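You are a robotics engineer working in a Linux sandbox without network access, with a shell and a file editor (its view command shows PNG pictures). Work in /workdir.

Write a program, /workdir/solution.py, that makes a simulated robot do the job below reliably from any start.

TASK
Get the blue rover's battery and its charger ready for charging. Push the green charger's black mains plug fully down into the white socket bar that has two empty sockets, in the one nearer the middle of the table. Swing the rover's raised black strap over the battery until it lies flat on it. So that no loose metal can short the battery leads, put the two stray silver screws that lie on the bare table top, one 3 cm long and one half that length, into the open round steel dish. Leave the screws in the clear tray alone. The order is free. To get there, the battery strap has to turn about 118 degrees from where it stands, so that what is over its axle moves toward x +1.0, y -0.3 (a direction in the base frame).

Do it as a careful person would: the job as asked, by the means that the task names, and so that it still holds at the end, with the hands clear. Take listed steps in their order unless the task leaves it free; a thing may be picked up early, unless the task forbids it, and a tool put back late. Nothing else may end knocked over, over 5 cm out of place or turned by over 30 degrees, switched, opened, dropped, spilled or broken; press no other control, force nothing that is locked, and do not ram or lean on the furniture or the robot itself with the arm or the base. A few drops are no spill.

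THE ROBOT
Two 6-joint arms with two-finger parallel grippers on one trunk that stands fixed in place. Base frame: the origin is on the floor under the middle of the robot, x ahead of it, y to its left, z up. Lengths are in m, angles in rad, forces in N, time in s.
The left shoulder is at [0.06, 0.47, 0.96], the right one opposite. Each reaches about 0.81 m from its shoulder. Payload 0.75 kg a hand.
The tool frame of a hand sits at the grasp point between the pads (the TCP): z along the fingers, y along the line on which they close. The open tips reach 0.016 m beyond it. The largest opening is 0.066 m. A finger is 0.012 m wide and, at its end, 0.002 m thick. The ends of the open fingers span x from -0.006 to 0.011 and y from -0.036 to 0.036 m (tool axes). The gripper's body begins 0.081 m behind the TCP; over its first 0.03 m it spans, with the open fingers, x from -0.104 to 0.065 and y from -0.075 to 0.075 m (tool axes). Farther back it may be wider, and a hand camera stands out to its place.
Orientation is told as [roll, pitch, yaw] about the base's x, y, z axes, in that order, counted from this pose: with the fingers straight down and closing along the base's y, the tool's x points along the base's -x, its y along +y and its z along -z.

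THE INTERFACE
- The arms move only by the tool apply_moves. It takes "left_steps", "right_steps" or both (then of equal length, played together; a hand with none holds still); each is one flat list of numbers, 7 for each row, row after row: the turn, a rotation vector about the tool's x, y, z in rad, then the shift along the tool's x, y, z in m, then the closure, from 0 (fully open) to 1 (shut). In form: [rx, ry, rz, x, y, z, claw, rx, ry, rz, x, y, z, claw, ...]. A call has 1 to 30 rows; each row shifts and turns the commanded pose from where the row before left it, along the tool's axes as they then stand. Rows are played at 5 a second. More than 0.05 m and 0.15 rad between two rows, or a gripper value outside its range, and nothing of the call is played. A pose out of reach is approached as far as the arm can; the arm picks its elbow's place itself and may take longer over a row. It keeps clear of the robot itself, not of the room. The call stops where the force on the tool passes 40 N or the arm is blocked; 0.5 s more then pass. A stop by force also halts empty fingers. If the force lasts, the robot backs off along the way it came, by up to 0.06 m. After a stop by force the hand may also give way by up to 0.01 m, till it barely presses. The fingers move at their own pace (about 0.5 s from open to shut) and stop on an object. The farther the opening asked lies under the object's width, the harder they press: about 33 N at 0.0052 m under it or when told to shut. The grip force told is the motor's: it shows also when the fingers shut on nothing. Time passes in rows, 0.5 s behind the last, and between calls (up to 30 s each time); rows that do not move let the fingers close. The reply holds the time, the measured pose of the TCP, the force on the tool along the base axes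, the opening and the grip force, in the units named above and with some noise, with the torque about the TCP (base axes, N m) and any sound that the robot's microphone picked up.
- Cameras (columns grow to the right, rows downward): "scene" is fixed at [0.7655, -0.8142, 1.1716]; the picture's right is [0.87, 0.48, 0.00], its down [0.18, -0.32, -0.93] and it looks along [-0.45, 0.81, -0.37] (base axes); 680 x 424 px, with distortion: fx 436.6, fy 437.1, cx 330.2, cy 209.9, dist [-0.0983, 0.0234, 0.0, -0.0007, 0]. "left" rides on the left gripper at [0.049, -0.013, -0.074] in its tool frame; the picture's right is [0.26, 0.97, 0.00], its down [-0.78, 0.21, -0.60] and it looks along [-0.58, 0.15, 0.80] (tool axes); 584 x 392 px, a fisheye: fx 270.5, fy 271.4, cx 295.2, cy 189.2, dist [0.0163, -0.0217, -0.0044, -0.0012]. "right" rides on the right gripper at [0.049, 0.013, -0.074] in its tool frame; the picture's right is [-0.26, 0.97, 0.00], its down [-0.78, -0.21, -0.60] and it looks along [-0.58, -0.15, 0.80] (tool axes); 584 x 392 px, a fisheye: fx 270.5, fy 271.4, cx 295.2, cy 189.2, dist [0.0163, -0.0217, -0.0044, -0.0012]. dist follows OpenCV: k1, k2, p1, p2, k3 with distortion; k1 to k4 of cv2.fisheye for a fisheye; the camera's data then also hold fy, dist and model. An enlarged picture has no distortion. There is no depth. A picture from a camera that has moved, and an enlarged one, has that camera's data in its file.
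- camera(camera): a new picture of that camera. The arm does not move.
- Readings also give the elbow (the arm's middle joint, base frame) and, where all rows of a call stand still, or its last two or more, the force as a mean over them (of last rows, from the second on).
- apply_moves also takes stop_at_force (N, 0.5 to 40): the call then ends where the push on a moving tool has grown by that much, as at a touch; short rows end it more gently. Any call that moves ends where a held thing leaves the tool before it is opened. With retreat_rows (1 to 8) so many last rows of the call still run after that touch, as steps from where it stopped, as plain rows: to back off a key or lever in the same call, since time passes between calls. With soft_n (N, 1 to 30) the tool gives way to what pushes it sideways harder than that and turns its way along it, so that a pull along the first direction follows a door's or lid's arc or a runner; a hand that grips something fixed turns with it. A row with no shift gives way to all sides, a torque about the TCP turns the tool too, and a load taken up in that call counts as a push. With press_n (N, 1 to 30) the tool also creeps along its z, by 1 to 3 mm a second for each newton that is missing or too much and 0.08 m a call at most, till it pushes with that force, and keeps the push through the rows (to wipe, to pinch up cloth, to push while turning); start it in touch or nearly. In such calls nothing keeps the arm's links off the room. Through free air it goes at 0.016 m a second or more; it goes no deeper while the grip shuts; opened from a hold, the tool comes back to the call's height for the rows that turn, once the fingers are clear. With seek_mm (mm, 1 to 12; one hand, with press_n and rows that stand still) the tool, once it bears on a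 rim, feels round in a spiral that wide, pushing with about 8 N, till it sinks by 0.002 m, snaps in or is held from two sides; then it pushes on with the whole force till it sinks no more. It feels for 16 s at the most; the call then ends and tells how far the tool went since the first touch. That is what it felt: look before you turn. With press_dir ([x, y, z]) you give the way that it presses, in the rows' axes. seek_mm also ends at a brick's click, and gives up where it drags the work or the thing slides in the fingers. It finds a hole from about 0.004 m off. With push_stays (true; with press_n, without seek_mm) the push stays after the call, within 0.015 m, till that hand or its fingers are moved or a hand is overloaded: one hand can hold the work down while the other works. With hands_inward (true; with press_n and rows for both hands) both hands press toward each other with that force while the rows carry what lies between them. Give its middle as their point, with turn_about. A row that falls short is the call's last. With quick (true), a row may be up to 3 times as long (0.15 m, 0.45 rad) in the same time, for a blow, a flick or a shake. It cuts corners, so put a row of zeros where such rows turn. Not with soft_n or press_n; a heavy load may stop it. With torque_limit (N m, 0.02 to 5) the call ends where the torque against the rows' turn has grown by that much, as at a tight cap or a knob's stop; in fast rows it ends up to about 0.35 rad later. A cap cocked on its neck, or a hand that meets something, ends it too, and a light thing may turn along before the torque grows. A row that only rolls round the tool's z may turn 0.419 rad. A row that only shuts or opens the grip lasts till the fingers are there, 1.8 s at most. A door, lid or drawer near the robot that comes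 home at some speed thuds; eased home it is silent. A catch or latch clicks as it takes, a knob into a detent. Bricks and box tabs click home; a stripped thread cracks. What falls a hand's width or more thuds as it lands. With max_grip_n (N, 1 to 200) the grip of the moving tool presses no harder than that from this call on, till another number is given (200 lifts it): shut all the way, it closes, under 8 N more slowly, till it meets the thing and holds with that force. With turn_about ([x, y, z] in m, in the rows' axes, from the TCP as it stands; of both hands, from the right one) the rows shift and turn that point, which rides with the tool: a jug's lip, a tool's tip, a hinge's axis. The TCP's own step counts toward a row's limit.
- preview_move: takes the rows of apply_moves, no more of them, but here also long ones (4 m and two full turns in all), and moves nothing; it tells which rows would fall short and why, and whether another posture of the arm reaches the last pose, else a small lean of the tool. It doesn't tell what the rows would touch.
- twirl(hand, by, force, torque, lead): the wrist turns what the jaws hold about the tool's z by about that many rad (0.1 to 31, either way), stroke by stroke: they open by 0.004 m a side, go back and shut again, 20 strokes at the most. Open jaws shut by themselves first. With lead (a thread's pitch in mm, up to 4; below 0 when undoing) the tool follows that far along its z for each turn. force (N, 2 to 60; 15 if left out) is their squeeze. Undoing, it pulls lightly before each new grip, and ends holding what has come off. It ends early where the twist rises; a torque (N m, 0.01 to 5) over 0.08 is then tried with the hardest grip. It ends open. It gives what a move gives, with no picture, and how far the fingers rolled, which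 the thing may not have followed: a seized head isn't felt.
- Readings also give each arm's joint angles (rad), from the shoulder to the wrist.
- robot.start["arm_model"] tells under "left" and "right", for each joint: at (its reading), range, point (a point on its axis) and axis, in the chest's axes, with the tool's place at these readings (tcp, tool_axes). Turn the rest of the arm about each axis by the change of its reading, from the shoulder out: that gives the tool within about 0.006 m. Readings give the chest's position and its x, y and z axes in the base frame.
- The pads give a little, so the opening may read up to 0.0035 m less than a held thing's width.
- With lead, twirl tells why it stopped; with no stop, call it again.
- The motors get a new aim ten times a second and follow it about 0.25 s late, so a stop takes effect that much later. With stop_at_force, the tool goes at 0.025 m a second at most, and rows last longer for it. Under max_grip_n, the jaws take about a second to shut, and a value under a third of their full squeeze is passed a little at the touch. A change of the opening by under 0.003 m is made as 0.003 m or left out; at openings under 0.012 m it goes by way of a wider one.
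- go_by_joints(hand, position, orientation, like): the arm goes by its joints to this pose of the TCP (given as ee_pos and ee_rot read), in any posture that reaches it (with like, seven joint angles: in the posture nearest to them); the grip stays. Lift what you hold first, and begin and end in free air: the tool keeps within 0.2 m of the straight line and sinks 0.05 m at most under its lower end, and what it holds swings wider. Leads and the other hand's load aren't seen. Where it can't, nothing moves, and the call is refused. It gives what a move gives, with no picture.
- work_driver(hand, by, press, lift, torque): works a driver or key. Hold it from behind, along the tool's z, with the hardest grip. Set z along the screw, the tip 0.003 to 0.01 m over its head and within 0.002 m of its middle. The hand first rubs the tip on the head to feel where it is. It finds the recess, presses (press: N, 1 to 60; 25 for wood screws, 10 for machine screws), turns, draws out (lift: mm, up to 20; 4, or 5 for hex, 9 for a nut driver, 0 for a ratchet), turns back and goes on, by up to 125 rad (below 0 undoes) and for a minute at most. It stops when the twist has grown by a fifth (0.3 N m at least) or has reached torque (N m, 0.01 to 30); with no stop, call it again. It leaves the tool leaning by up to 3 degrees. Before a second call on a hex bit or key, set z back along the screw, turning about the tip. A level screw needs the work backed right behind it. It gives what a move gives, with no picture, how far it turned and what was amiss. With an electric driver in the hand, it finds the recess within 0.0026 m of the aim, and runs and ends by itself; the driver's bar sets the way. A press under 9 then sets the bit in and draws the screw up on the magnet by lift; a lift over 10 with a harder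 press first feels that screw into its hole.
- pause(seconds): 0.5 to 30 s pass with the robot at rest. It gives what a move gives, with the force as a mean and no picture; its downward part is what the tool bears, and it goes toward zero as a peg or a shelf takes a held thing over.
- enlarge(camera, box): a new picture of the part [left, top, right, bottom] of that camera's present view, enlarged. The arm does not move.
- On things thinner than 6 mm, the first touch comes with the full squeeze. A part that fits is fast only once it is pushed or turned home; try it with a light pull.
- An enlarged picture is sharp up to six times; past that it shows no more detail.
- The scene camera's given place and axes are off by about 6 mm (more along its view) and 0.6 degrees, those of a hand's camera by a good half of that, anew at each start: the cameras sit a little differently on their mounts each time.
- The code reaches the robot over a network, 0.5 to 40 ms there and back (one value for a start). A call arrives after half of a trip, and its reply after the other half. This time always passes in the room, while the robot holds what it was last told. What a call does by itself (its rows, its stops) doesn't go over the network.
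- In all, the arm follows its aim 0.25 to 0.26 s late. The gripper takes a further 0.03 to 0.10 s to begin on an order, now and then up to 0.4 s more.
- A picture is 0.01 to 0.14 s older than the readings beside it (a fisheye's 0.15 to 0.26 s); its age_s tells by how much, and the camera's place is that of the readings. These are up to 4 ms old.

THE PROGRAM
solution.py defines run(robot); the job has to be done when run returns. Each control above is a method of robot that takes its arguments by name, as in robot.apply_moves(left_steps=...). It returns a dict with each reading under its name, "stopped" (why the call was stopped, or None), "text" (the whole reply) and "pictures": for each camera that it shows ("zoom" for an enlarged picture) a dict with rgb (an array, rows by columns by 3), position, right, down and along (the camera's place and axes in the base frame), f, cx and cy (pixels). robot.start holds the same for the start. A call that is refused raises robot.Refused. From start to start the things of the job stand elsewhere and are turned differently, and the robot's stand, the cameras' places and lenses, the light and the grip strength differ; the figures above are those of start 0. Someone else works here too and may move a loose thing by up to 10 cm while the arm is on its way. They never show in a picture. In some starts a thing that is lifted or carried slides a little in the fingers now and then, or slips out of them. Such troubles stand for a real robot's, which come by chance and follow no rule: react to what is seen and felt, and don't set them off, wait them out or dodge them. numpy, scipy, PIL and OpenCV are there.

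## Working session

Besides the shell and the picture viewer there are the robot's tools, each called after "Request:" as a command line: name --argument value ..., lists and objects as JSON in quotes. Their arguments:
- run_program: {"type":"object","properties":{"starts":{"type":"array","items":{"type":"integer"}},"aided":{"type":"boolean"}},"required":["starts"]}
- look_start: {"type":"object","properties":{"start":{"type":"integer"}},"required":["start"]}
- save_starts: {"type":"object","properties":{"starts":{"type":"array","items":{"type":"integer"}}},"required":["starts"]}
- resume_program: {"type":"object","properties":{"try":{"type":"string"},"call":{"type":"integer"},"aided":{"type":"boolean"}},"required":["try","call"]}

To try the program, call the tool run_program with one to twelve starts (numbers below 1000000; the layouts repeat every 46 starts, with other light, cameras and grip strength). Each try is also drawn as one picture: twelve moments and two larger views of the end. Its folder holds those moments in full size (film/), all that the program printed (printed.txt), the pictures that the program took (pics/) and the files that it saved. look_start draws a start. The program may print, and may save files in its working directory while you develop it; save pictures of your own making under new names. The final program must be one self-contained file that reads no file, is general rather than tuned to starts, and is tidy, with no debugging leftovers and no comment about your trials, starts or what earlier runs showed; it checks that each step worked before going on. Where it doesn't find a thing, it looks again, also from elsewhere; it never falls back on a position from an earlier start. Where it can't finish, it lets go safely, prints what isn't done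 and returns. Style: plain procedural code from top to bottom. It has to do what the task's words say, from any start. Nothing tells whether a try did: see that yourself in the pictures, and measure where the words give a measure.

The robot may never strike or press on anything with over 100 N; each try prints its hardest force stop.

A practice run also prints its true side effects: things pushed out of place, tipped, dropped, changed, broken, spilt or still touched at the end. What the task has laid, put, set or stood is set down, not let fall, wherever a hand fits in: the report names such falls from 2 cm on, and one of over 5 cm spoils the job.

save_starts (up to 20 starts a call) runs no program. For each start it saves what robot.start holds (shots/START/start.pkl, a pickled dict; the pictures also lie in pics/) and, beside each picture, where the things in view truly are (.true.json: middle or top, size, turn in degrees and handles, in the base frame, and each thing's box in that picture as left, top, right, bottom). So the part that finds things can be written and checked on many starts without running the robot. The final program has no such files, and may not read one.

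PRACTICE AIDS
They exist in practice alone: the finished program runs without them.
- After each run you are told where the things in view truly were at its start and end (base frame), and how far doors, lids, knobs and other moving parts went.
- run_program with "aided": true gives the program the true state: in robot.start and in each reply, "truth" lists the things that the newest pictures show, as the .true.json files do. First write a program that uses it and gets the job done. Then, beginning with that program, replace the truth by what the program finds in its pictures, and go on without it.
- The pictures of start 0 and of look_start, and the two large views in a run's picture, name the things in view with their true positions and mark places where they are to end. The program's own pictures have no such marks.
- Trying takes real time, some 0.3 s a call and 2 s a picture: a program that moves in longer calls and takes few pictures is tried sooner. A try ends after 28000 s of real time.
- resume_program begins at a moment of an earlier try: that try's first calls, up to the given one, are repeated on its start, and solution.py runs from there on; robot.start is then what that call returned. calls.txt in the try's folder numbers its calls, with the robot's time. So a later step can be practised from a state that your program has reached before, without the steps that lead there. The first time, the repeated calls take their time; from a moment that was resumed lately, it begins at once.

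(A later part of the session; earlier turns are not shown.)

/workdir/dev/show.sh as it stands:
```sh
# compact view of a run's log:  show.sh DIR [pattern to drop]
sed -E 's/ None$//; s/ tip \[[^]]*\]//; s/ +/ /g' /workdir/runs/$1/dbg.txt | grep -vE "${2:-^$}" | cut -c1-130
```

Request:
run_program --starts '[43,89,44,28]' --aided true

```text
start 43: the program ran to its end; ended at 466 s after 314 calls; force stops 4, the hardest at 45 N; side effects: none; picture: runs/038_start43/film.png
truly, at the start (base frame, m): battery charger plug middle [0.422, -0.369, 0.761], turned -168.0 degrees; socket middle [0.352, -0.31, 0.768], turned 90.0 degrees; battery strap middle [0.472, 0.259, 0.88], turned to 120.0 degrees (shut -3.0, open 170.0); long screw middle [0.602, -0.097, 0.742], turned -6.0 degrees; steel parts dish middle [0.559, -0.211, 0.752], turned -18.0 degrees; short screw middle [0.626, -0.319, 0.742], turned -5.0 degrees; balance wire middle [0.45, 0.121, 0.798]; balance wire middle [0.453, 0.119, 0.799]; balance wire middle [0.456, 0.118, 0.798]; balance wire middle [0.458, 0.118, 0.798]; battery power lead middle [0.484, 0.092, 0.799]; start button middle [0.407, -0.038, 0.788], slid to -0.0 (shut 0.0, open 0.002); battery return lead middle [0.495, 0.09, 0.796]; balance board middle [0.34, 0.055, 0.744], turned 90.0 degrees; balance board lead middle [0.344, 0.011, 0.746]; charger mode switch middle [0.407, -0.08, 0.789], slid to 0.0 (shut 0.0, open 0.01)
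truly, at the end (base frame, m): battery charger plug middle [0.352, -0.31, 0.781], turned 90.0 degrees; socket middle [0.352, -0.31, 0.768], turned 90.0 degrees; battery strap middle [0.519, 0.246, 0.852], turned to -0.4 degrees (shut -3.0, open 170.0); long screw middle [0.565, -0.217, 0.749], turned 28.0 degrees; steel parts dish middle [0.559, -0.211, 0.752], turned -18.0 degrees; short screw middle [0.553, -0.206, 0.749], turned 31.0 degrees; slotted wall panel middle [0.408, 0.332, 0.849], turned 76.0 degrees; motor nut middle [0.427, 0.263, 0.827], turned 76.0 degrees; motor nut middle [0.418, 0.234, 0.827], turned 76.0 degrees; motor nut middle [0.443, 0.226, 0.827], turned 76.0 degrees; rover battery middle [0.518, 0.267, 0.839], turned 76.0 degrees; drive wheel middle [0.394, 0.256, 0.778], turned to 0.0 degrees (shut 0.0, open 360.0); rover chassis middle [0.56, 0.397, 0.805], turned 76.0 degrees; organiser lid middle [0.525, 0.623, 0.818], turned to 91.0 degrees (shut 0.0, open 92.0); controller module middle [0.594, 0.338, 0.849], turned 76.0 degrees; battery charger cord middle [0.418, -0.256, 0.759]
truly, parts that move: battery strap turns from -3 (shut) to 170 (open) degrees: 120 at the start, -0.4 to 120 on the way, -0.4 at the end; start button slides from 0 (shut) to 2 (open) mm: -0 at the start, -0 to -0 on the way, -0 at the end; charger mode switch slides from 0 (shut) to 10 (open) mm: 0 at the start, 0 to 0 on the way, 0 at the end; drive wheel turns from 0 (shut) to 360 (open) degrees: 0 at the start, 0 to 0 on the way, 0 at the end; drive wheel turns from 0 (shut) to 360 (open) degrees: 0 at the start, 0 to 0 on the way, 0 at the end; drive wheel turns from 0 (shut) to 360 (open) degrees: 0 at the start, 0 to 0 on the way, 0 at the end; organiser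 lid turns from 0 (shut) to 92 (open) degrees: 91 at the start, 91 to 91 on the way, 91 at the end; drive wheel turns from 0 (shut) to 360 (open) degrees: 0 at the start, 0 to 0 on the way, 0 at the end

start 89: the program ran to its end; ended at 517 s after 342 calls; force stops 3, the hardest at 47 N; side effects: none; picture: runs/038_start89/film.png
truly, at the start (base frame, m): battery charger plug middle [0.422, -0.369, 0.761], turned -168.0 degrees; socket middle [0.352, -0.31, 0.768], turned 90.0 degrees; battery strap middle [0.472, 0.259, 0.88], turned to 120.0 degrees (shut -3.0, open 170.0); steel parts dish middle [0.559, -0.211, 0.752], turned -18.0 degrees; balance wire middle [0.45, 0.121, 0.798]; balance wire middle [0.453, 0.119, 0.799]; balance wire middle [0.456, 0.118, 0.798]; balance wire middle [0.458, 0.118, 0.798]; start button middle [0.407, -0.038, 0.788], slid to -0.0 (shut 0.0, open 0.002); battery power lead middle [0.484, 0.092, 0.799]; battery return lead middle [0.495, 0.09, 0.796]; balance board middle [0.34, 0.055, 0.744], turned 90.0 degrees; charger mode switch middle [0.407, -0.08, 0.789], slid to 0.0 (shut 0.0, open 0.01); balance board lead middle [0.344, 0.011, 0.746]; charge current dial middle [0.408, -0.121, 0.793], turned to 0.0 degrees (shut 0.0, open 180.0); battery charger middle [0.385, -0.085, 0.762], turned 90.0 degrees
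truly, at the end (base frame, m): battery charger plug middle [0.352, -0.31, 0.782], turned 90.0 degrees; socket middle [0.352, -0.31, 0.768], turned 90.0 degrees; battery strap middle [0.519, 0.246, 0.852], turned to -0.4 degrees (shut -3.0, open 170.0); long screw middle [0.565, -0.217, 0.749], turned 26.0 degrees; steel parts dish middle [0.56, -0.211, 0.752], turned -18.0 degrees; short screw middle [0.555, -0.209, 0.749], turned 37.0 degrees; slotted wall panel middle [0.408, 0.331, 0.849], turned 76.0 degrees; motor nut middle [0.427, 0.263, 0.827], turned 76.0 degrees; motor nut middle [0.419, 0.234, 0.827], turned 76.0 degrees; rover battery middle [0.518, 0.266, 0.839], turned 76.0 degrees; rover chassis middle [0.56, 0.397, 0.805], turned 76.0 degrees; organiser lid middle [0.525, 0.623, 0.818], turned to 91.0 degrees (shut 0.0, open 92.0); controller module middle [0.595, 0.338, 0.849], turned 76.0 degrees; battery charger cord middle [0.418, -0.256, 0.759]; timber stand middle [0.524, 0.281, 0.776], turned 76.0 degrees; kitchen scale middle [0.57, -0.455, 0.749], turned 90.0 degrees
truly, parts that move: battery strap turns from -3 (shut) to 170 (open) degrees: 120 at the start, -0.4 to 120 on the way, -0.4 at the end; start button slides from 0 (shut) to 2 (open) mm: -0 at the start, -0 to -0 on the way, -0 at the end; charger mode switch slides from 0 (shut) to 10 (open) mm: 0 at the start, 0 to 0 on the way, 0 at the end; charge current dial turns from 0 (shut) to 180 (open) degrees: 0 at the start, 0 to 0 on the way, 0 at the end; drive wheel turns from 0 (shut) to 360 (open) degrees: 0 at the start, 0 to 0 on the way, 0 at the end; organiser lid turns from 0 (shut) to 92 (open) degrees: 91 at the start, 91 to 91 on the way, 91 at the end; main switch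 slides from 0 (shut) to 10 (open) mm: 0 at the start, 0 to 0 on the way, 0 at the end; kitchen scale tare button slides from 0 (shut) to 2 (open) mm: -0 at the start, -0 to -0 on the way, -0 at the end
125 TROUBLE it slipped from the fingers

start 44: the program ran to its end; ended at 450 s after 295 calls; force stops 0; side effects: none; picture: runs/038_start44/film.png
truly, at the start (base frame, m): battery charger plug middle [0.549, -0.304, 0.761], turned -173.0 degrees; socket middle [0.402, -0.31, 0.768], turned 90.0 degrees; battery strap middle [0.522, 0.259, 0.88], turned to 120.0 degrees (shut -3.0, open 170.0); long screw middle [0.594, -0.123, 0.742], turned 31.0 degrees; steel parts dish middle [0.633, -0.209, 0.752], turned 180.0 degrees; short screw middle [0.498, -0.329, 0.742], turned -18.0 degrees; motor nut middle [0.466, 0.236, 0.827], turned 75.0 degrees; balance wire middle [0.5, 0.121, 0.798]; balance wire middle [0.503, 0.119, 0.799]; balance wire middle [0.506, 0.118, 0.798]; balance wire middle [0.508, 0.118, 0.798]; balance board middle [0.39, 0.055, 0.744], turned 90.0 degrees; motor nut middle [0.491, 0.228, 0.827], turned 75.0 degrees; balance board lead middle [0.394, 0.011, 0.746]; start button middle [0.457, -0.038, 0.788], slid to -0.0 (shut 0.0, open 0.002); battery power lead middle [0.534, 0.092, 0.799]
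truly, at the end (base frame, m): battery charger plug middle [0.402, -0.31, 0.782], turned 90.0 degrees; socket middle [0.402, -0.31, 0.768], turned 90.0 degrees; battery strap middle [0.568, 0.247, 0.852], turned to -0.4 degrees (shut -3.0, open 170.0); long screw middle [0.638, -0.217, 0.749], turned 24.0 degrees; steel parts dish middle [0.633, -0.209, 0.752], turned 180.0 degrees; short screw middle [0.627, -0.202, 0.749], turned 26.0 degrees; slotted wall panel middle [0.457, 0.333, 0.849], turned 75.0 degrees; drive wheel middle [0.443, 0.257, 0.778], turned to 0.0 degrees (shut 0.0, open 360.0); rover battery middle [0.567, 0.267, 0.839], turned 75.0 degrees; battery charger cord middle [0.464, -0.258, 0.76]; rover chassis middle [0.609, 0.397, 0.805], turned 75.0 degrees; organiser lid middle [0.575, 0.623, 0.818], turned to 91.0 degrees (shut 0.0, open 92.0); controller module middle [0.644, 0.338, 0.849], turned 75.0 degrees; timber stand middle [0.573, 0.282, 0.776], turned 75.0 degrees; terminal block middle [0.502, 0.652, 0.75], turned 33.0 degrees; kitchen scale middle [0.62, -0.455, 0.749], turned 90.0 degrees
truly, parts that move: battery strap turns from -3 (shut) to 170 (open) degrees: 120 at the start, -0.4 to 120 on the way, -0.4 at the end; start button slides from 0 (shut) to 2 (open) mm: -0 at the start, -0 to -0 on the way, -0 at the end; drive wheel turns from 0 (shut) to 360 (open) degrees: 0 at the start, 0 to 0 on the way, 0 at the end; drive wheel turns from 0 (shut) to 360 (open) degrees: 0 at the start, 0 to 0 on the way, 0 at the end; drive wheel turns from 0 (shut) to 360 (open) degrees: 0 at the start, 0 to 0 on the way, 0 at the end; organiser lid turns from 0 (shut) to 92 (open) degrees: 91 at the start, 91 to 91 on the way, 91 at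 the end; drive wheel turns from 0 (shut) to 360 (open) degrees: 0 at the start, 0 to 0 on the way, 0 at the end; drive wheel turns from 0 (shut) to 360 (open) degrees: 0 at the start, 0 to 0 on the way, 0 at the end

start 28: the program ran to its end; ended at 459 s after 302 calls; force stops 0; side effects: none; picture: runs/038_start28/film.png
truly, at the start (base frame, m): battery charger plug middle [0.481, -0.145, 0.76], turned 180.0 degrees; socket middle [0.352, -0.31, 0.768], turned 90.0 degrees; battery strap middle [0.472, 0.259, 0.88], turned to 120.0 degrees (shut -3.0, open 170.0); long screw middle [0.582, -0.147, 0.742], turned 167.0 degrees; steel parts dish middle [0.58, -0.222, 0.752], turned 92.0 degrees; short screw middle [0.522, -0.289, 0.742], turned 161.0 degrees; charge current dial middle [0.408, -0.121, 0.793], turned to 0.0 degrees (shut 0.0, open 180.0); motor nut middle [0.416, 0.236, 0.827], turned 75.0 degrees; balance wire middle [0.45, 0.121, 0.798]; balance wire middle [0.453, 0.119, 0.799]; balance wire middle [0.456, 0.118, 0.798]; motor nut middle [0.441, 0.228, 0.827], turned 75.0 degrees; balance wire middle [0.458, 0.118, 0.798]; charger mode switch middle [0.407, -0.08, 0.789], slid to 0.0 (shut 0.0, open 0.01); battery power lead middle [0.484, 0.092, 0.799]; motor nut middle [0.425, 0.265, 0.827], turned 75.0 degrees
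truly, at the end (base frame, m): battery charger plug middle [0.352, -0.31, 0.781], turned 90.0 degrees; socket middle [0.352, -0.31, 0.768], turned 90.0 degrees; battery strap middle [0.519, 0.246, 0.852], turned to -0.4 degrees (shut -3.0, open 170.0); long screw middle [0.575, -0.235, 0.749], turned -155.0 degrees; steel parts dish middle [0.58, -0.222, 0.752], turned 92.0 degrees; short screw middle [0.576, -0.216, 0.749], turned -156.0 degrees; slotted wall panel middle [0.408, 0.331, 0.849], turned 76.0 degrees; motor nut middle [0.452, 0.257, 0.827], turned 76.0 degrees; motor nut middle [0.419, 0.234, 0.827], turned 76.0 degrees; motor nut middle [0.444, 0.226, 0.827], turned 76.0 degrees; rover battery middle [0.518, 0.266, 0.839], turned 76.0 degrees; drive wheel middle [0.395, 0.255, 0.778], turned to 0.0 degrees (shut 0.0, open 360.0); rover chassis middle [0.56, 0.397, 0.805], turned 76.0 degrees; battery charger cord middle [0.407, -0.258, 0.771]; organiser lid middle [0.525, 0.623, 0.818], turned to 91.0 degrees (shut 0.0, open 92.0); controller module middle [0.595, 0.338, 0.849], turned 76.0 degrees
truly, parts that move: battery strap turns from -3 (shut) to 170 (open) degrees: 120 at the start, -0.4 to 120 on the way, -0.4 at the end; charge current dial turns from 0 (shut) to 180 (open) degrees: 0 at the start, 0 to 0 on the way, 0 at the end; charger mode switch slides from 0 (shut) to 10 (open) mm: 0 at the start, 0 to 0 on the way, 0 at the end; start button slides from 0 (shut) to 2 (open) mm: -0 at the start, -0 to -0 on the way, -0 at the end; drive wheel turns from 0 (shut) to 360 (open) degrees: 0 at the start, 0 to 0 on the way, 0 at the end; drive wheel turns from 0 (shut) to 360 (open) degrees: 0 at the start, 0 to 0 on the way, 0 at the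 end; drive wheel turns from 0 (shut) to 360 (open) degrees: 0 at the start, 0 to 0 on the way, 0 at the end; organiser lid turns from 0 (shut) to 92 (open) degrees: 91 at the start, 91 to 91 on the way, 91 at the end
```

```bash
cd /workdir && for r in runs/038*; do echo $r; sh dev/show.sh ${r#runs/} | grep -E 'stop|TROUBLE|grip|at plug|hop|refit| in [0-9]' | cut -c1-100; done
```

```text
runs/038_start28
104 grip 0.05 [ 0.0025 0. -0.004 ] [ 0.3072 -0.0063 -0.9516] 0
111 refit [ 0.6 -0.7 -0.3] [-0.1 0.2 0.1] 1.0
118 at plug err [-0.4 -1. -1.4] F [-16.3, -16.3, 1.9] w 0.05
119 at plug err [0.5 0.4 0.2] F [1.6, 2.4, 5.1] w 0.05
125 refit [-0.1 -1.2 -2.9] [-0.2 0. 0.1] 0.7
132 in 12.4 err [-1.5 0.1 3.4] F [-2.7, -1.9, 18.0] w 0.0352
runs/038_start43
106 grip 0.042 [ 0.0025 0. -0.001 ] [-0.0169 0.0707 -0.9974] 0.0012
111 refit [ 0.7 -0.9 -0. ] [-0.1 0. -0.1] 0.95
117 at plug err [ 0.2 -0.3 0.5] F [12.9, 3.3, -6.5] w 0.0419
120 stop stopped in row 2 (right hand): the force on the tool passed its limit at 40 N (the readings
120 at plug err [0. 0. 0.] F [0.4, 1.2, 4.9] w 0.0429 stopped in row 2 (right hand): the force on th
127 refit [-0.3 1.1 -7.6] [2.9 0.1 0.2] 0.8
134 in 12.2 err [6. 0.6 3.2] F [-4.1, -3.1, 23.3] w 0.035
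135 stop stopped in row 7 (right hand): the force on the tool passed its limit at 40 N (the readings
135 push 10.5 err [0. 0. 0.] F [3.6, 0.9, 5.1] w 0.035 stopped in row 7 (right hand): the force on t
145 stop stopped in row 13 (right hand): the force on the tool passed its limit at 44 N (the reading
145 push 14.4 err [0. 0. 0.] F [2.2, 0.6, 6.3] w 0.0125 stopped in row 13 (right hand): the force on
162 stop stopped in row 1 (right hand): the force on the tool passed its limit at 45 N (the readings
162 push 0.2 snap err [0. 0. 0.] F [2.1, 0.3, 5.7] w 0.0125 stopped in row 1 (right hand): the force
runs/038_start44
106 grip 0.05 [ 0.0025 0. -0.004 ] [-0.0251 -0.0139 -0.9996] 0
110 refit [ 0.8 -0.5 0.3] [-0. 0.1 0.1] 0.95
115 at plug err [ 0.3 -0.5 0.8] F [22.5, 8.9, -5.8] w 0.0499
116 at plug err [-0.1 -0.1 0.3] F [5.8, 2.1, 5.9] w 0.0499
122 refit [-0. -0. 0.1] [ 0.7 -0.1 0.1] 0.7
129 in 12.8 err [-0.4 -0.7 3.8] F [1.0, 4.4, 12.2] w 0.035
runs/038_start89
105 grip 0.042 [ 0.0025 0. -0.001 ] [ 0.0021 0.0772 -0.997 ] 0.0009
113 refit [ 0.7 -1. 0.2] [-0.1 0.1 0.1] 0.95
118 at plug err [ 0. -0.9 0.1] F [10.7, 3.9, -7.0] w 0.042
122 stop stopped in row 2 (right hand): the force on the tool passed its limit at 46 N (the readings
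122 at plug err [0. 0. 0.] F [-1.7, -0.6, 4.7] w 0.0427 stopped in row 2 (right hand): the force on 
124 stop stopped in row 8 (right hand): the held thing left the tool; the commanded pose is now the 
125 TROUBLE it slipped from the fingers
154 grip 0.042 [ 0.0025 0. -0.001 ] [ 0.0105 0.154 -0.988 ] 0.0004
162 refit [ 0.2 -0.4 -0. ] [-0.1 0.1 -0. ] 0.95
165 at plug err [-0.4 0.3 -0.7] F [1.8, 0.7, 4.4] w 0.042
171 at plug err [2.2 1. 5.5] F [4.7, 1.9, 33.1] w 0.042
172 stop stopped in row 1 (right hand): the force on the tool passed its limit at 45 N (the readings
178 refit [-0.7 0. -5.9] [0.4 0.2 0.1] 0.8
185 in 6.2 err [ 1.8 0.2 -2.8] F [2.8, 2.6, 26.4] w 0.035
198 stop stopped in row 1 (right hand): the force on the tool passed its limit at 47 N (the readings
198 push 0.1 snap err [0. 0. 0.] F [-1.1, 0.9, 5.4] w 0.0119 stopped in row 1 (right hand): the forc
```

```bash
cd /workdir; ls; ls src dev | head -120; wc -l src/*; md5sum solution.py dev/clean_v*.py
```

```text
__pycache__
clean.py
dev
pics
runs
shots
solution.py
src
src_v1
src_v2
src_v2a
start0
dev:
a.png
a0.png
a5.png
anchor.py
b.png
ba.py
ba0.txt
ba1.txt
ba2.txt
body.py
body_grasp.py
build.sh
c.png
cl
clean_v1.py
clean_v2.py
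cmb
env.py
fing.py
fing2.py
fitk.py
fits.pkl
geo.py
grasps.py
lib0.py
lib1.py
m0.png
m12.png
m18.png
m24.png
m6.png
mkres.py
mont.py
ph.pkl
rows.pkl
show.sh
strip.py
summ.py
t1.py
t10.py
t11.py
t12.py
t13.py
t14.py
t15.py
t16.py
t17.py
t18.py
t19.py
t2.py
t20.py
t21.py
t22.py
t23.py
t24.py
t25.py
t26.py
t27.py
t28.py
t28b.py
t29.py
t3.py
t30.py
t31.py
t32.py
t33.py
t34.py
t35.py
t36.py
t37.py
t38.py
t39.py
t4.py
t40.py
t41.py
t42.py
t43.py
t44.py
t45.py
t46.py
t47.py
t5.py
t6.py
t7.py
t8.py
t9.py
tl
tr.py
wrap.py

src:
a_core.py
b_calib.py
c_find.py
d_strap.py
e_plug.py
f_screw.py
z_main.py
z_res.py
z_test.py
z_tour.py
  416 src/a_core.py
  102 src/b_calib.py
  357 src/c_find.py
  133 src/d_strap.py
  257 src/e_plug.py
  219 src/f_screw.py
   32 src/z_main.py
   52 src/z_res.py
   15 src/z_test.py
   20 src/z_tour.py
 1603 total
247fcfaf00bf4925a42fccf02368e279  solution.py
670f6a8c02667b859c8e8b0d082e3d6b  dev/clean_v1.py
ada0fd8bd953e8e4282f9e584fd07e00  dev/clean_v2.py
```

```bash
cd /workdir; cat src/a_core.py
```

```text
"""Plugs the charger in, clears two stray screws into the dish and folds the battery strap down.

Each arm first calibrates itself from its own camera. From then on all poses are true poses in the
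base frame. A hand's pose is (tip, rot), where tip lies midway between the ends of the fingers.
"""
from itertools import product
from types import SimpleNamespace

import cv2
import numpy as np
from scipy import ndimage
from scipy.optimize import least_squares
from scipy.spatial.transform import Rotation

# The robot.
UPPER_ARM, FOREARM, WRIST_TO_TIP, TCP_TO_TIP = 0.3059, 0.3, 0.2158, 0.016
ELBOW_KINK = 0.1959
FULL_OPENING = 0.066
FINGER_CORNER = np.array([0.0078, 0.0334, 0.0003])
PAD_MIDDLE = np.array([0.0025, 0.0, 0.0])
FINGERS_DOWN = np.diag([-1.0, 1.0, -1.0])
TOOL_ON_WRIST = np.array([[0.0, 0.0, 1.0], [0.0, 1.0, 0.0], [-1.0, 0.0, 0.0]])
X, Y, UP = np.eye(3)
CLEAR_HEIGHT, FARTHEST = 0.835, 0.76
UPRIGHT, LOOKING_BACK = -0.15, -0.5

# The things: heights over the floor and sizes.
TABLE, SOCKET_FACE, DISH_RIM, BATTERY_TOP = 0.74, 0.7797, 0.763, 0.853
PIN_SPACING, PIN_LENGTH = 0.019, 0.019
PLUG_HALF, PLUG_ROUNDING = np.array([0.0177, 0.0197, 0.0118]), 0.0054
SOCKET_BAR_HALF = np.array([0.18, 0.043])
DISH_RADIUS, DISH_FLOOR = 0.0445, 0.7467
SCREWS = {"long screw": 0.03, "short screw": 0.014}
SCREW_OPENING, SCREW_AREA = 0.013, 45e-6
LABEL_WHITE, LABEL_GREEN, LABEL_WIDTH = 0.08, 0.06, 0.042
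HINGE_ALONG, HINGE_ACROSS = -0.01, -0.0246


class Trouble(Exception):
    """A step did not work."""


# ---------------------------------------------------------------- geometry

def turn(vector):
    return Rotation.from_rotvec(vector).as_matrix()


def turn_vector(matrix):
    return Rotation.from_matrix(matrix).as_rotvec()


def unit(v):
    return v / np.linalg.norm(v, axis=-1, keepdims=True)


def heading_of(v):
    return np.arctan2(v[1], v[0])


def along(angle):
    return np.array([np.cos(angle), np.sin(angle), 0.0])


def wrapped(angle, period=2 * np.pi):
    return (angle + period / 2) % period - period / 2


def forward(arm, q):
    """The hand's pose at six joint angles."""
    base = turn(UP * arm.side * q[0])
    upper = base @ turn(Y * (q[1] + ELBOW_KINK - np.pi / 2))
    fore = base @ turn(Y * (q[1] + q[2] - np.pi / 2))
    wrist = Rotation.from_euler("XYX", [arm.side * q[3], q[4], arm.side * q[5]]).as_matrix()
    rot = fore @ wrist @ TOOL_ON_WRIST
    return arm.shoulder + upper[:, 0] * UPPER_ARM + fore[:, 0] * FOREARM + rot[:, 2] * WRIST_TO_TIP, rot


def inverse(arm, tip, rot):
    """The joint angles for a pose; a stretched arm where the pose is too far off."""
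    wrist = tip - rot[:, 2] * WRIST_TO_TIP - arm.shoulder
    span = min(np.linalg.norm(wrist), UPPER_ARM + FOREARM - 1e-6)
    bend = np.arccos((span ** 2 - UPPER_ARM ** 2 - FOREARM ** 2) / (2 * UPPER_ARM * FOREARM))
    rise = np.arcsin(unit(wrist)[2]) + np.arctan2(FOREARM * np.sin(bend), UPPER_ARM + FOREARM * np.cos(bend))
    shoulder, elbow = np.pi / 2 - ELBOW_KINK - rise, bend + ELBOW_KINK
    fore = turn(UP * heading_of(wrist)) @ turn(Y * (shoulder + elbow - np.pi / 2))
    roll, pitch, twist = Rotation.from_matrix(fore.T @ rot @ TOOL_ON_WRIST.T).as_euler("XYX")
    return np.array([arm.side * heading_of(wrist), shoulder, elbow, arm.side * roll, pitch, arm.side * twist])


def reachable(arm, tip, rot):
    """True if the pose keeps clear of the joints' ends and of the stretched arm and wrist."""
    q = inverse(arm, tip, rot) - arm.offset
    return q[1] < 1.17 and 0.72 < q[2] < 2.7 and abs(q[3]) < 1.3 and 0.2 < q[4] < 2.05 and abs(q[5]) < 2.8


def outward(arm, point):
    return heading_of(point - arm.shoulder)


def leaning(arm, point, yaw, lean=0.0, sideways=0.0):
    """Fingers down at this yaw, then leant so that they point away from the shoulder."""
    out = outward(arm, point)
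    return turn(along(out) * sideways) @ turn(along(out - np.pi / 2) * lean) @ turn(UP * yaw) @ FINGERS_DOWN


# ---------------------------------------------------------------- moving

def new_arm(robot, name):
    side = 1 if name == "right" else -1
    start = robot.start
    arm = SimpleNamespace(robot=robot, name=name, side=side, reply=start, closure=0.0, offset=np.zeros(6),
                          heading=np.ones(6), extra_lead=np.zeros((2, 6)), in_step=False, heard="")
    arm.shoulder = np.array(start["arm_model"][name]["point"][1]) + start["chest position"]
    tip, rot = arm.sent = read_pose(arm)
    picture = start["pictures"][name]
    arm.mount = rot.T @ (picture["position"] - tip), rot.T @ picture_axes(picture)
    arm.aim = joints(arm)
    return arm


def read_pose(arm):
    """The hand's pose as the motors tell it."""
    rot = Rotation.from_euler("xyz", arm.reply[arm.name + "_ee_rot"]).as_matrix() @ FINGERS_DOWN
    return arm.reply[arm.name + "_ee_pos"] + rot[:, 2] * TCP_TO_TIP, rot


def joints(arm):
    return inverse(arm, *read_pose(arm)) + arm.offset


def pose(arm):
    return forward(arm, joints(arm))


def opening(arm):
    return arm.reply[arm.name + "_grip_width"]


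def sag_and_friction(arm, q):
    """How far each joint's command has to run ahead against its sag, and against its friction."""
    reach = np.linalg.norm((forward(arm, q)[0] - arm.shoulder)[:2]) - 0.38
    return (np.array([0, -0.0095 - 0.04 * reach, 0.002 + 0.02 * reach, 0, 0, 0]),
            np.array([0.003, 0.018 + 0.022 * reach, 0.008, 0.004, 0.004, 0.004]))


def lead(arm, q):
    sag, friction = sag_and_friction(arm, q)
    return sag + arm.heading * friction + np.where(arm.heading > 0, *arm.extra_lead)


def send(arm, poses, rest=0, **options):
    """Commands these poses in turn, then some rows of rest. False if the robot stopped on the way."""
    rows = []
    for tip, rot in poses:
        last_tip, last_rot = arm.sent
        shift = tip - last_tip - (rot - last_rot)[:, 2] * TCP_TO_TIP
        twist = turn_vector(last_rot.T @ rot)
        count = int(max(np.linalg.norm(shift) / 0.048, np.linalg.norm(twist) / 0.145)) + 1
        for k in range(count):
            rows.append([*twist / count, *(last_rot @ turn(twist * k / count)).T @ shift / count, arm.closure])
        arm.sent = tip, rot
    rows += [[0.0] * 6 + [arm.closure]] * rest
    for first in range(0, len(rows), 30):
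        steps = [float(value) for row in rows[first:first + 30] for value in row]
        arm.reply = arm.robot.apply_moves(**{arm.name + "_steps": steps}, **options)
        arm.heard += "".join(arm.reply["text"].partition("heard:")[2].splitlines()[:1])
        if arm.reply["stopped"] or "out of reach" in arm.reply["text"]:
            DBG('stop', arm.reply["text"].splitlines()[-1][:110])
            arm.aim, arm.in_step = joints(arm), False
            arm.sent = forward(arm, arm.aim - arm.offset + sag_and_friction(arm, arm.aim)[0])
            return False
    return True


def follow(arm, path, free=True, **options):
    """Leads the joints along a path. In free air it also learns how far they trail."""
    poses, driven = [], np.zeros(6)
    for q in path:
        step = q - arm.aim
        heading = np.where(np.abs(step) > 2e-4, np.sign(step), arm.heading)
        driven = np.where(heading == arm.heading, driven, 0) + np.abs(step)
        arm.heading, arm.aim = heading, q
        poses.append(forward(arm, q - arm.offset + lead(arm, q)))
    done = send(arm, poses, **options)
    LEADLOG(arm, driven, free and done and arm.in_step)
    if done and free and arm.in_step:
        short = np.clip(arm.aim - joints(arm), -0.01, 0.01) * (driven > 0) * 0.7
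        arm.extra_lead[(arm.heading < 0).astype(int), np.arange(6)] += short
        arm.extra_lead = np.clip(arm.extra_lead, -0.03, 0.03)
    return done


def eased(steps):
    """Fractions of a way of so many steps, with a slower start and end."""
    t = np.linspace(0, 1, int(steps * 1.25) + 2)[1:]
    return t - 0.4 * np.sin(2 * np.pi * t) / (2 * np.pi)


def glide(arm, tip, rot=None, step=0.03, **options):
    """Moves the fingertips along a straight line, with the wrist turning the way its joints allow."""
    start_tip, start_rot = forward(arm, arm.aim)
    rot = start_rot if rot is None else rot
    start, goal = arm.aim, inverse(arm, tip, rot)
    path = []
    for t in eased(max(np.linalg.norm(tip - start_tip) / step, np.abs(goal - start)[3:].max() / (4 * step))):
        between = forward(arm, start + (goal - start) * t)[1]
        path.append(inverse(arm, start_tip + (tip - start_tip) * t, between))
    return follow(arm, path, **options)


def swing(arm, tip, rot, step=0.035):
    """Moves joint by joint, without letting the fingertips sink below both ends of the way."""
    start, goal = arm.aim, inverse(arm, tip, rot)
    start_tip = forward(arm, start)[0]
    path = []
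    for t in eased(max(np.linalg.norm(tip - start_tip), 0.32 * np.abs(goal - start).max()) / step):
        between, turned = forward(arm, start + (goal - start) * t)
        path.append(inverse(arm, between + UP * max(min(tip[2], start_tip[2]) - between[2], 0), turned))
    return follow(arm, path)


def settle(arm, tolerance=0.001, tries=5):
    """Corrects the joints until the hand stands at its aim."""
    goal = arm.aim
    for _ in range(tries):
        now = joints(arm)
        if np.linalg.norm(pose(arm)[0] - forward(arm, goal)[0]) < tolerance and np.abs(goal - now).max() < 0.01:
            break
        arm.aim = np.where(np.abs(goal - now) > 0.0012, now, goal)
        if not follow(arm, [goal], rest=1):
            return
    arm.aim = goal


def set_fingers(arm, width, **options):
    arm.closure = float(np.clip(1 - width / FULL_OPENING, 0, 1))
    send(arm, [], rest=4, **options)


def get_in_step(arm, tip, rot):
    """Goes to a pose by an absolute move in free air, after which the commanded pose is known again."""
    q = inverse(arm, tip, rot)
    tip, rot = arm.sent = forward(arm, q - arm.offset + sag_and_friction(arm, q)[0])
    angles = Rotation.from_matrix(rot @ FINGERS_DOWN).as_euler("xyz")
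    arm.reply = arm.robot.go_by_joints(hand=arm.name, position=(tip - rot[:, 2] * TCP_TO_TIP).tolist(),
                                       orientation=angles.tolist(), like=np.insert(q - arm.offset, 2, 0).tolist())
    arm.aim, arm.in_step = joints(arm), not arm.reply["stopped"]


def hop(arm, tip, rot, step):
    """Swings to a pose in free air, and goes on once if it is stopped.

    On a stretched arm the friction of shoulder and elbow reads as a hard push while they turn opposite ways.
    So the second go leads up and over, with both turning the same way.
    """
    if swing(arm, tip, rot, step):
        return True
    top = arm.aim.copy()
    top[1:3] += np.clip(inverse(arm, tip, rot) - arm.aim, -0.15, 0)[1:3] - 0.02
    DBG('hop')
    get_in_step(arm, *forward(arm, top))
    return swing(arm, tip, rot, step)


def way_back(rot):
    """The direction in which the hand draws back from its work, scaled to rise by one."""
    return (UP - rot[:, 2]) / (1 - rot[2, 2])


def rise(arm):
    """Draws the hand back into the free air over the bench's things."""
    for _ in range(3):
        tip, rot = forward(arm, arm.aim)
        if tip[2] > CLEAR_HEIGHT - 0.01 or glide(arm, tip + way_back(rot) * (CLEAR_HEIGHT - tip[2]), step=0.012):
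            break
    if not arm.in_step:
        tip, rot = pose(arm)
        get_in_step(arm, tip + way_back(rot) * 0.01, rot)


def travel(arm, tip, rot):
    """Goes to a pose by way of the free air, and more slowly if the joints' friction sets off a stop."""
    above = tip + way_back(rot) * max(CLEAR_HEIGHT - tip[2], 0)
    for step in (0.035, 0.018, 0.01):
        rise(arm)
        if hop(arm, above, rot, step) and (tip[2] >= above[2] or glide(arm, tip, rot, step=step / 3)):
            return
    raise Trouble("the arm was stopped on its way")


def carry(arm, move, tip, rot, step, holds):
    """Takes the held thing to a pose in free air, and makes sure that both got there."""
    arrived = move(arm, tip, rot, step) or any(hop(arm, tip, rot, step) for _ in range(3))
    if not holds(arm):
        raise Trouble("it slipped from the fingers")
    if not arrived:
        raise Trouble("the arm was stopped on its way")


def finger_overlap(tip, rot, width, points):
    """How deep the points reach into the wedge of the fingers at this opening."""
    x, y, z = ((points - tip) @ rot - PAD_MIDDLE).T
    return max(np.min([0.008 - 0.3 * z - np.abs(x), width / 2 + 0.004 - 0.45 * z - np.abs(y), -z], axis=0).max(), 0)


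# ---------------------------------------------------------------- looking

def picture_axes(picture):
    return Rotation.from_matrix(np.transpose([picture["right"], picture["down"], picture["along"]])).as_matrix()


def place_camera(arm, shot):
    """Gives a shot the camera's place and axes, from the joint readings that it was taken at."""
    shot.hand = tip, rot = forward(arm, shot.readings + arm.offset)
    shot.eye, shot.axes = tip + rot @ arm.mount[0], rot @ arm.mount[1]
    return shot


def as_shot(arm, picture):
    shot = SimpleNamespace(rgb=picture["rgb"], focal=np.array([picture["f"], picture.get("fy", picture["f"])]),
                           centre=np.array([picture["cx"], picture["cy"]]), dist=picture.get("dist"),
                           readings=inverse(arm, *read_pose(arm)), opening=opening(arm))
    return place_camera(arm, shot)


def look(arm):
    """A whole picture of the hand's camera, once the arm is at rest."""
    arm.reply = arm.robot.pause(seconds=0.5)
    return as_shot(arm, arm.robot.camera(camera=arm.name)["pictures"][arm.name])


def zoom(arm, point, radius):
    """An enlarged picture of what lies within radius of a point, once the arm is at rest."""
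    arm.reply = arm.robot.pause(seconds=0.5)
    whole = as_shot(arm, arm.robot.start["pictures"][arm.name])
    size = np.array(whole.rgb.shape[1::-1])
    half = np.clip(whole.focal[0] * np.arctan(radius / np.linalg.norm(point - whole.eye)), 30, 150)
    middle = np.clip(project(whole, point), half, size - half)
    box = [int(value) for value in (*middle - half, *middle + half)]
    return as_shot(arm, arm.robot.enlarge(camera=arm.name, box=box)["pictures"]["zoom"])


def fisheye_radius(shot, angle):
    return angle * np.polyval([*shot.dist[::-1], 1], angle ** 2)


def to_pixels(shot, local):
    """Pixels of points given in the camera's own axes."""
    if shot.dist is None:
        return local[..., :2] / np.maximum(local[..., 2:], 1e-6) * shot.focal + shot.centre
    off_axis = np.linalg.norm(local[..., :2], axis=-1, keepdims=True) + 1e-12
    angle = np.minimum(np.arctan2(off_axis, local[..., 2:]), 1.3)
    return local[..., :2] / off_axis * fisheye_radius(shot, angle) * shot.focal + shot.centre


def project(shot, points):
    return to_pixels(shot, (points - shot.eye) @ shot.axes)


def local_rays(shot, pixels):
    flat = (pixels - shot.centre) / shot.focal
    if shot.dist is not None:
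        radius = np.linalg.norm(flat, axis=-1, keepdims=True) + 1e-12
        angles = np.linspace(0, 1.3, 400)
        flat = flat / radius * np.tan(np.interp(radius, fisheye_radius(shot, angles), angles))
    return unit(np.concatenate([flat, np.ones_like(flat[..., :1])], axis=-1))


def on_level(shot, pixels, height):
    """Where the pixels' rays meet a level plane."""
    rays = local_rays(shot, pixels) @ shot.axes.T
    return shot.eye + rays * (height - shot.eye[2]) / np.minimum(rays[..., 2:], -1e-3)


def level_grid(middle, half, cell):
    """Points of a level square, laid out like a picture with x to the right and y downward."""
    offsets = np.arange(-round(half / cell), round(half / cell) + 1) * cell
    return middle + offsets[None, :, None] * X + offsets[:, None, None] * Y


def sample(image, pixels, method=cv2.INTER_LINEAR):
    pixels = pixels.astype(np.float32)
    return cv2.remap(image, pixels[..., 0], pixels[..., 1], method)


def shown(shot, points):
    """Which of these points lie in the picture, clear of the fingers."""
    local = (points - shot.eye) @ shot.axes
    pixels = to_pixels(shot, local)
    size = np.array(shot.rgb.shape[1::-1])
    inside = np.all((pixels > 1) & (pixels < size - 2), axis=-1) & (unit(local)[..., 2] > 0.55)
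    tip, rot = shot.hand
    eye, rays = (shot.eye - tip) @ rot, (points - shot.eye) @ rot
    at_tips = eye - rays * eye[2] / np.maximum(rays[..., 2:], 1e-6)
    outside = np.abs(at_tips[..., 1]) - shot.opening / 2
    at_pad = eye + rays * (np.sign(rays[..., 1:2]) * (shot.opening / 2 - 0.002) - eye[1]) / (rays[..., 1:2] + 1e-12)
    return inside & ((outside < -0.002) | (at_tips[..., 0] > 0.01 - 0.2 * outside)
                     | (at_pad[..., 0] < 0.35 * at_pad[..., 2] - 0.005))


def from_above(shot, grid):
    """A picture laid onto a level grid, and where that shows the grid from steeply enough."""
    return sample(shot.rgb, project(shot, grid)), shown(shot, grid) & (unit(grid - shot.eye)[..., 2] < -0.5)


def stance(arm, point, distance, twist, sideways, least_lean):
    """The least leaning pose from which the camera sees a point, clear of the fingers, at this distance."""
    sight = arm.mount[1] @ unit(np.array([0.0, -0.33, 1.0]))
    for lean in np.arange(least_lean, 1.1, 0.05):
        rot = leaning(arm, point, outward(arm, point) + twist, lean, sideways)
        tip = point - rot @ (sight * distance + arm.mount[0])
        tip = tip + rot @ sight * max(CLEAR_HEIGHT - tip[2], 0) / min(rot[2] @ sight, -0.3)
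        if reachable(arm, tip, rot):
            return tip, rot
    return None
```

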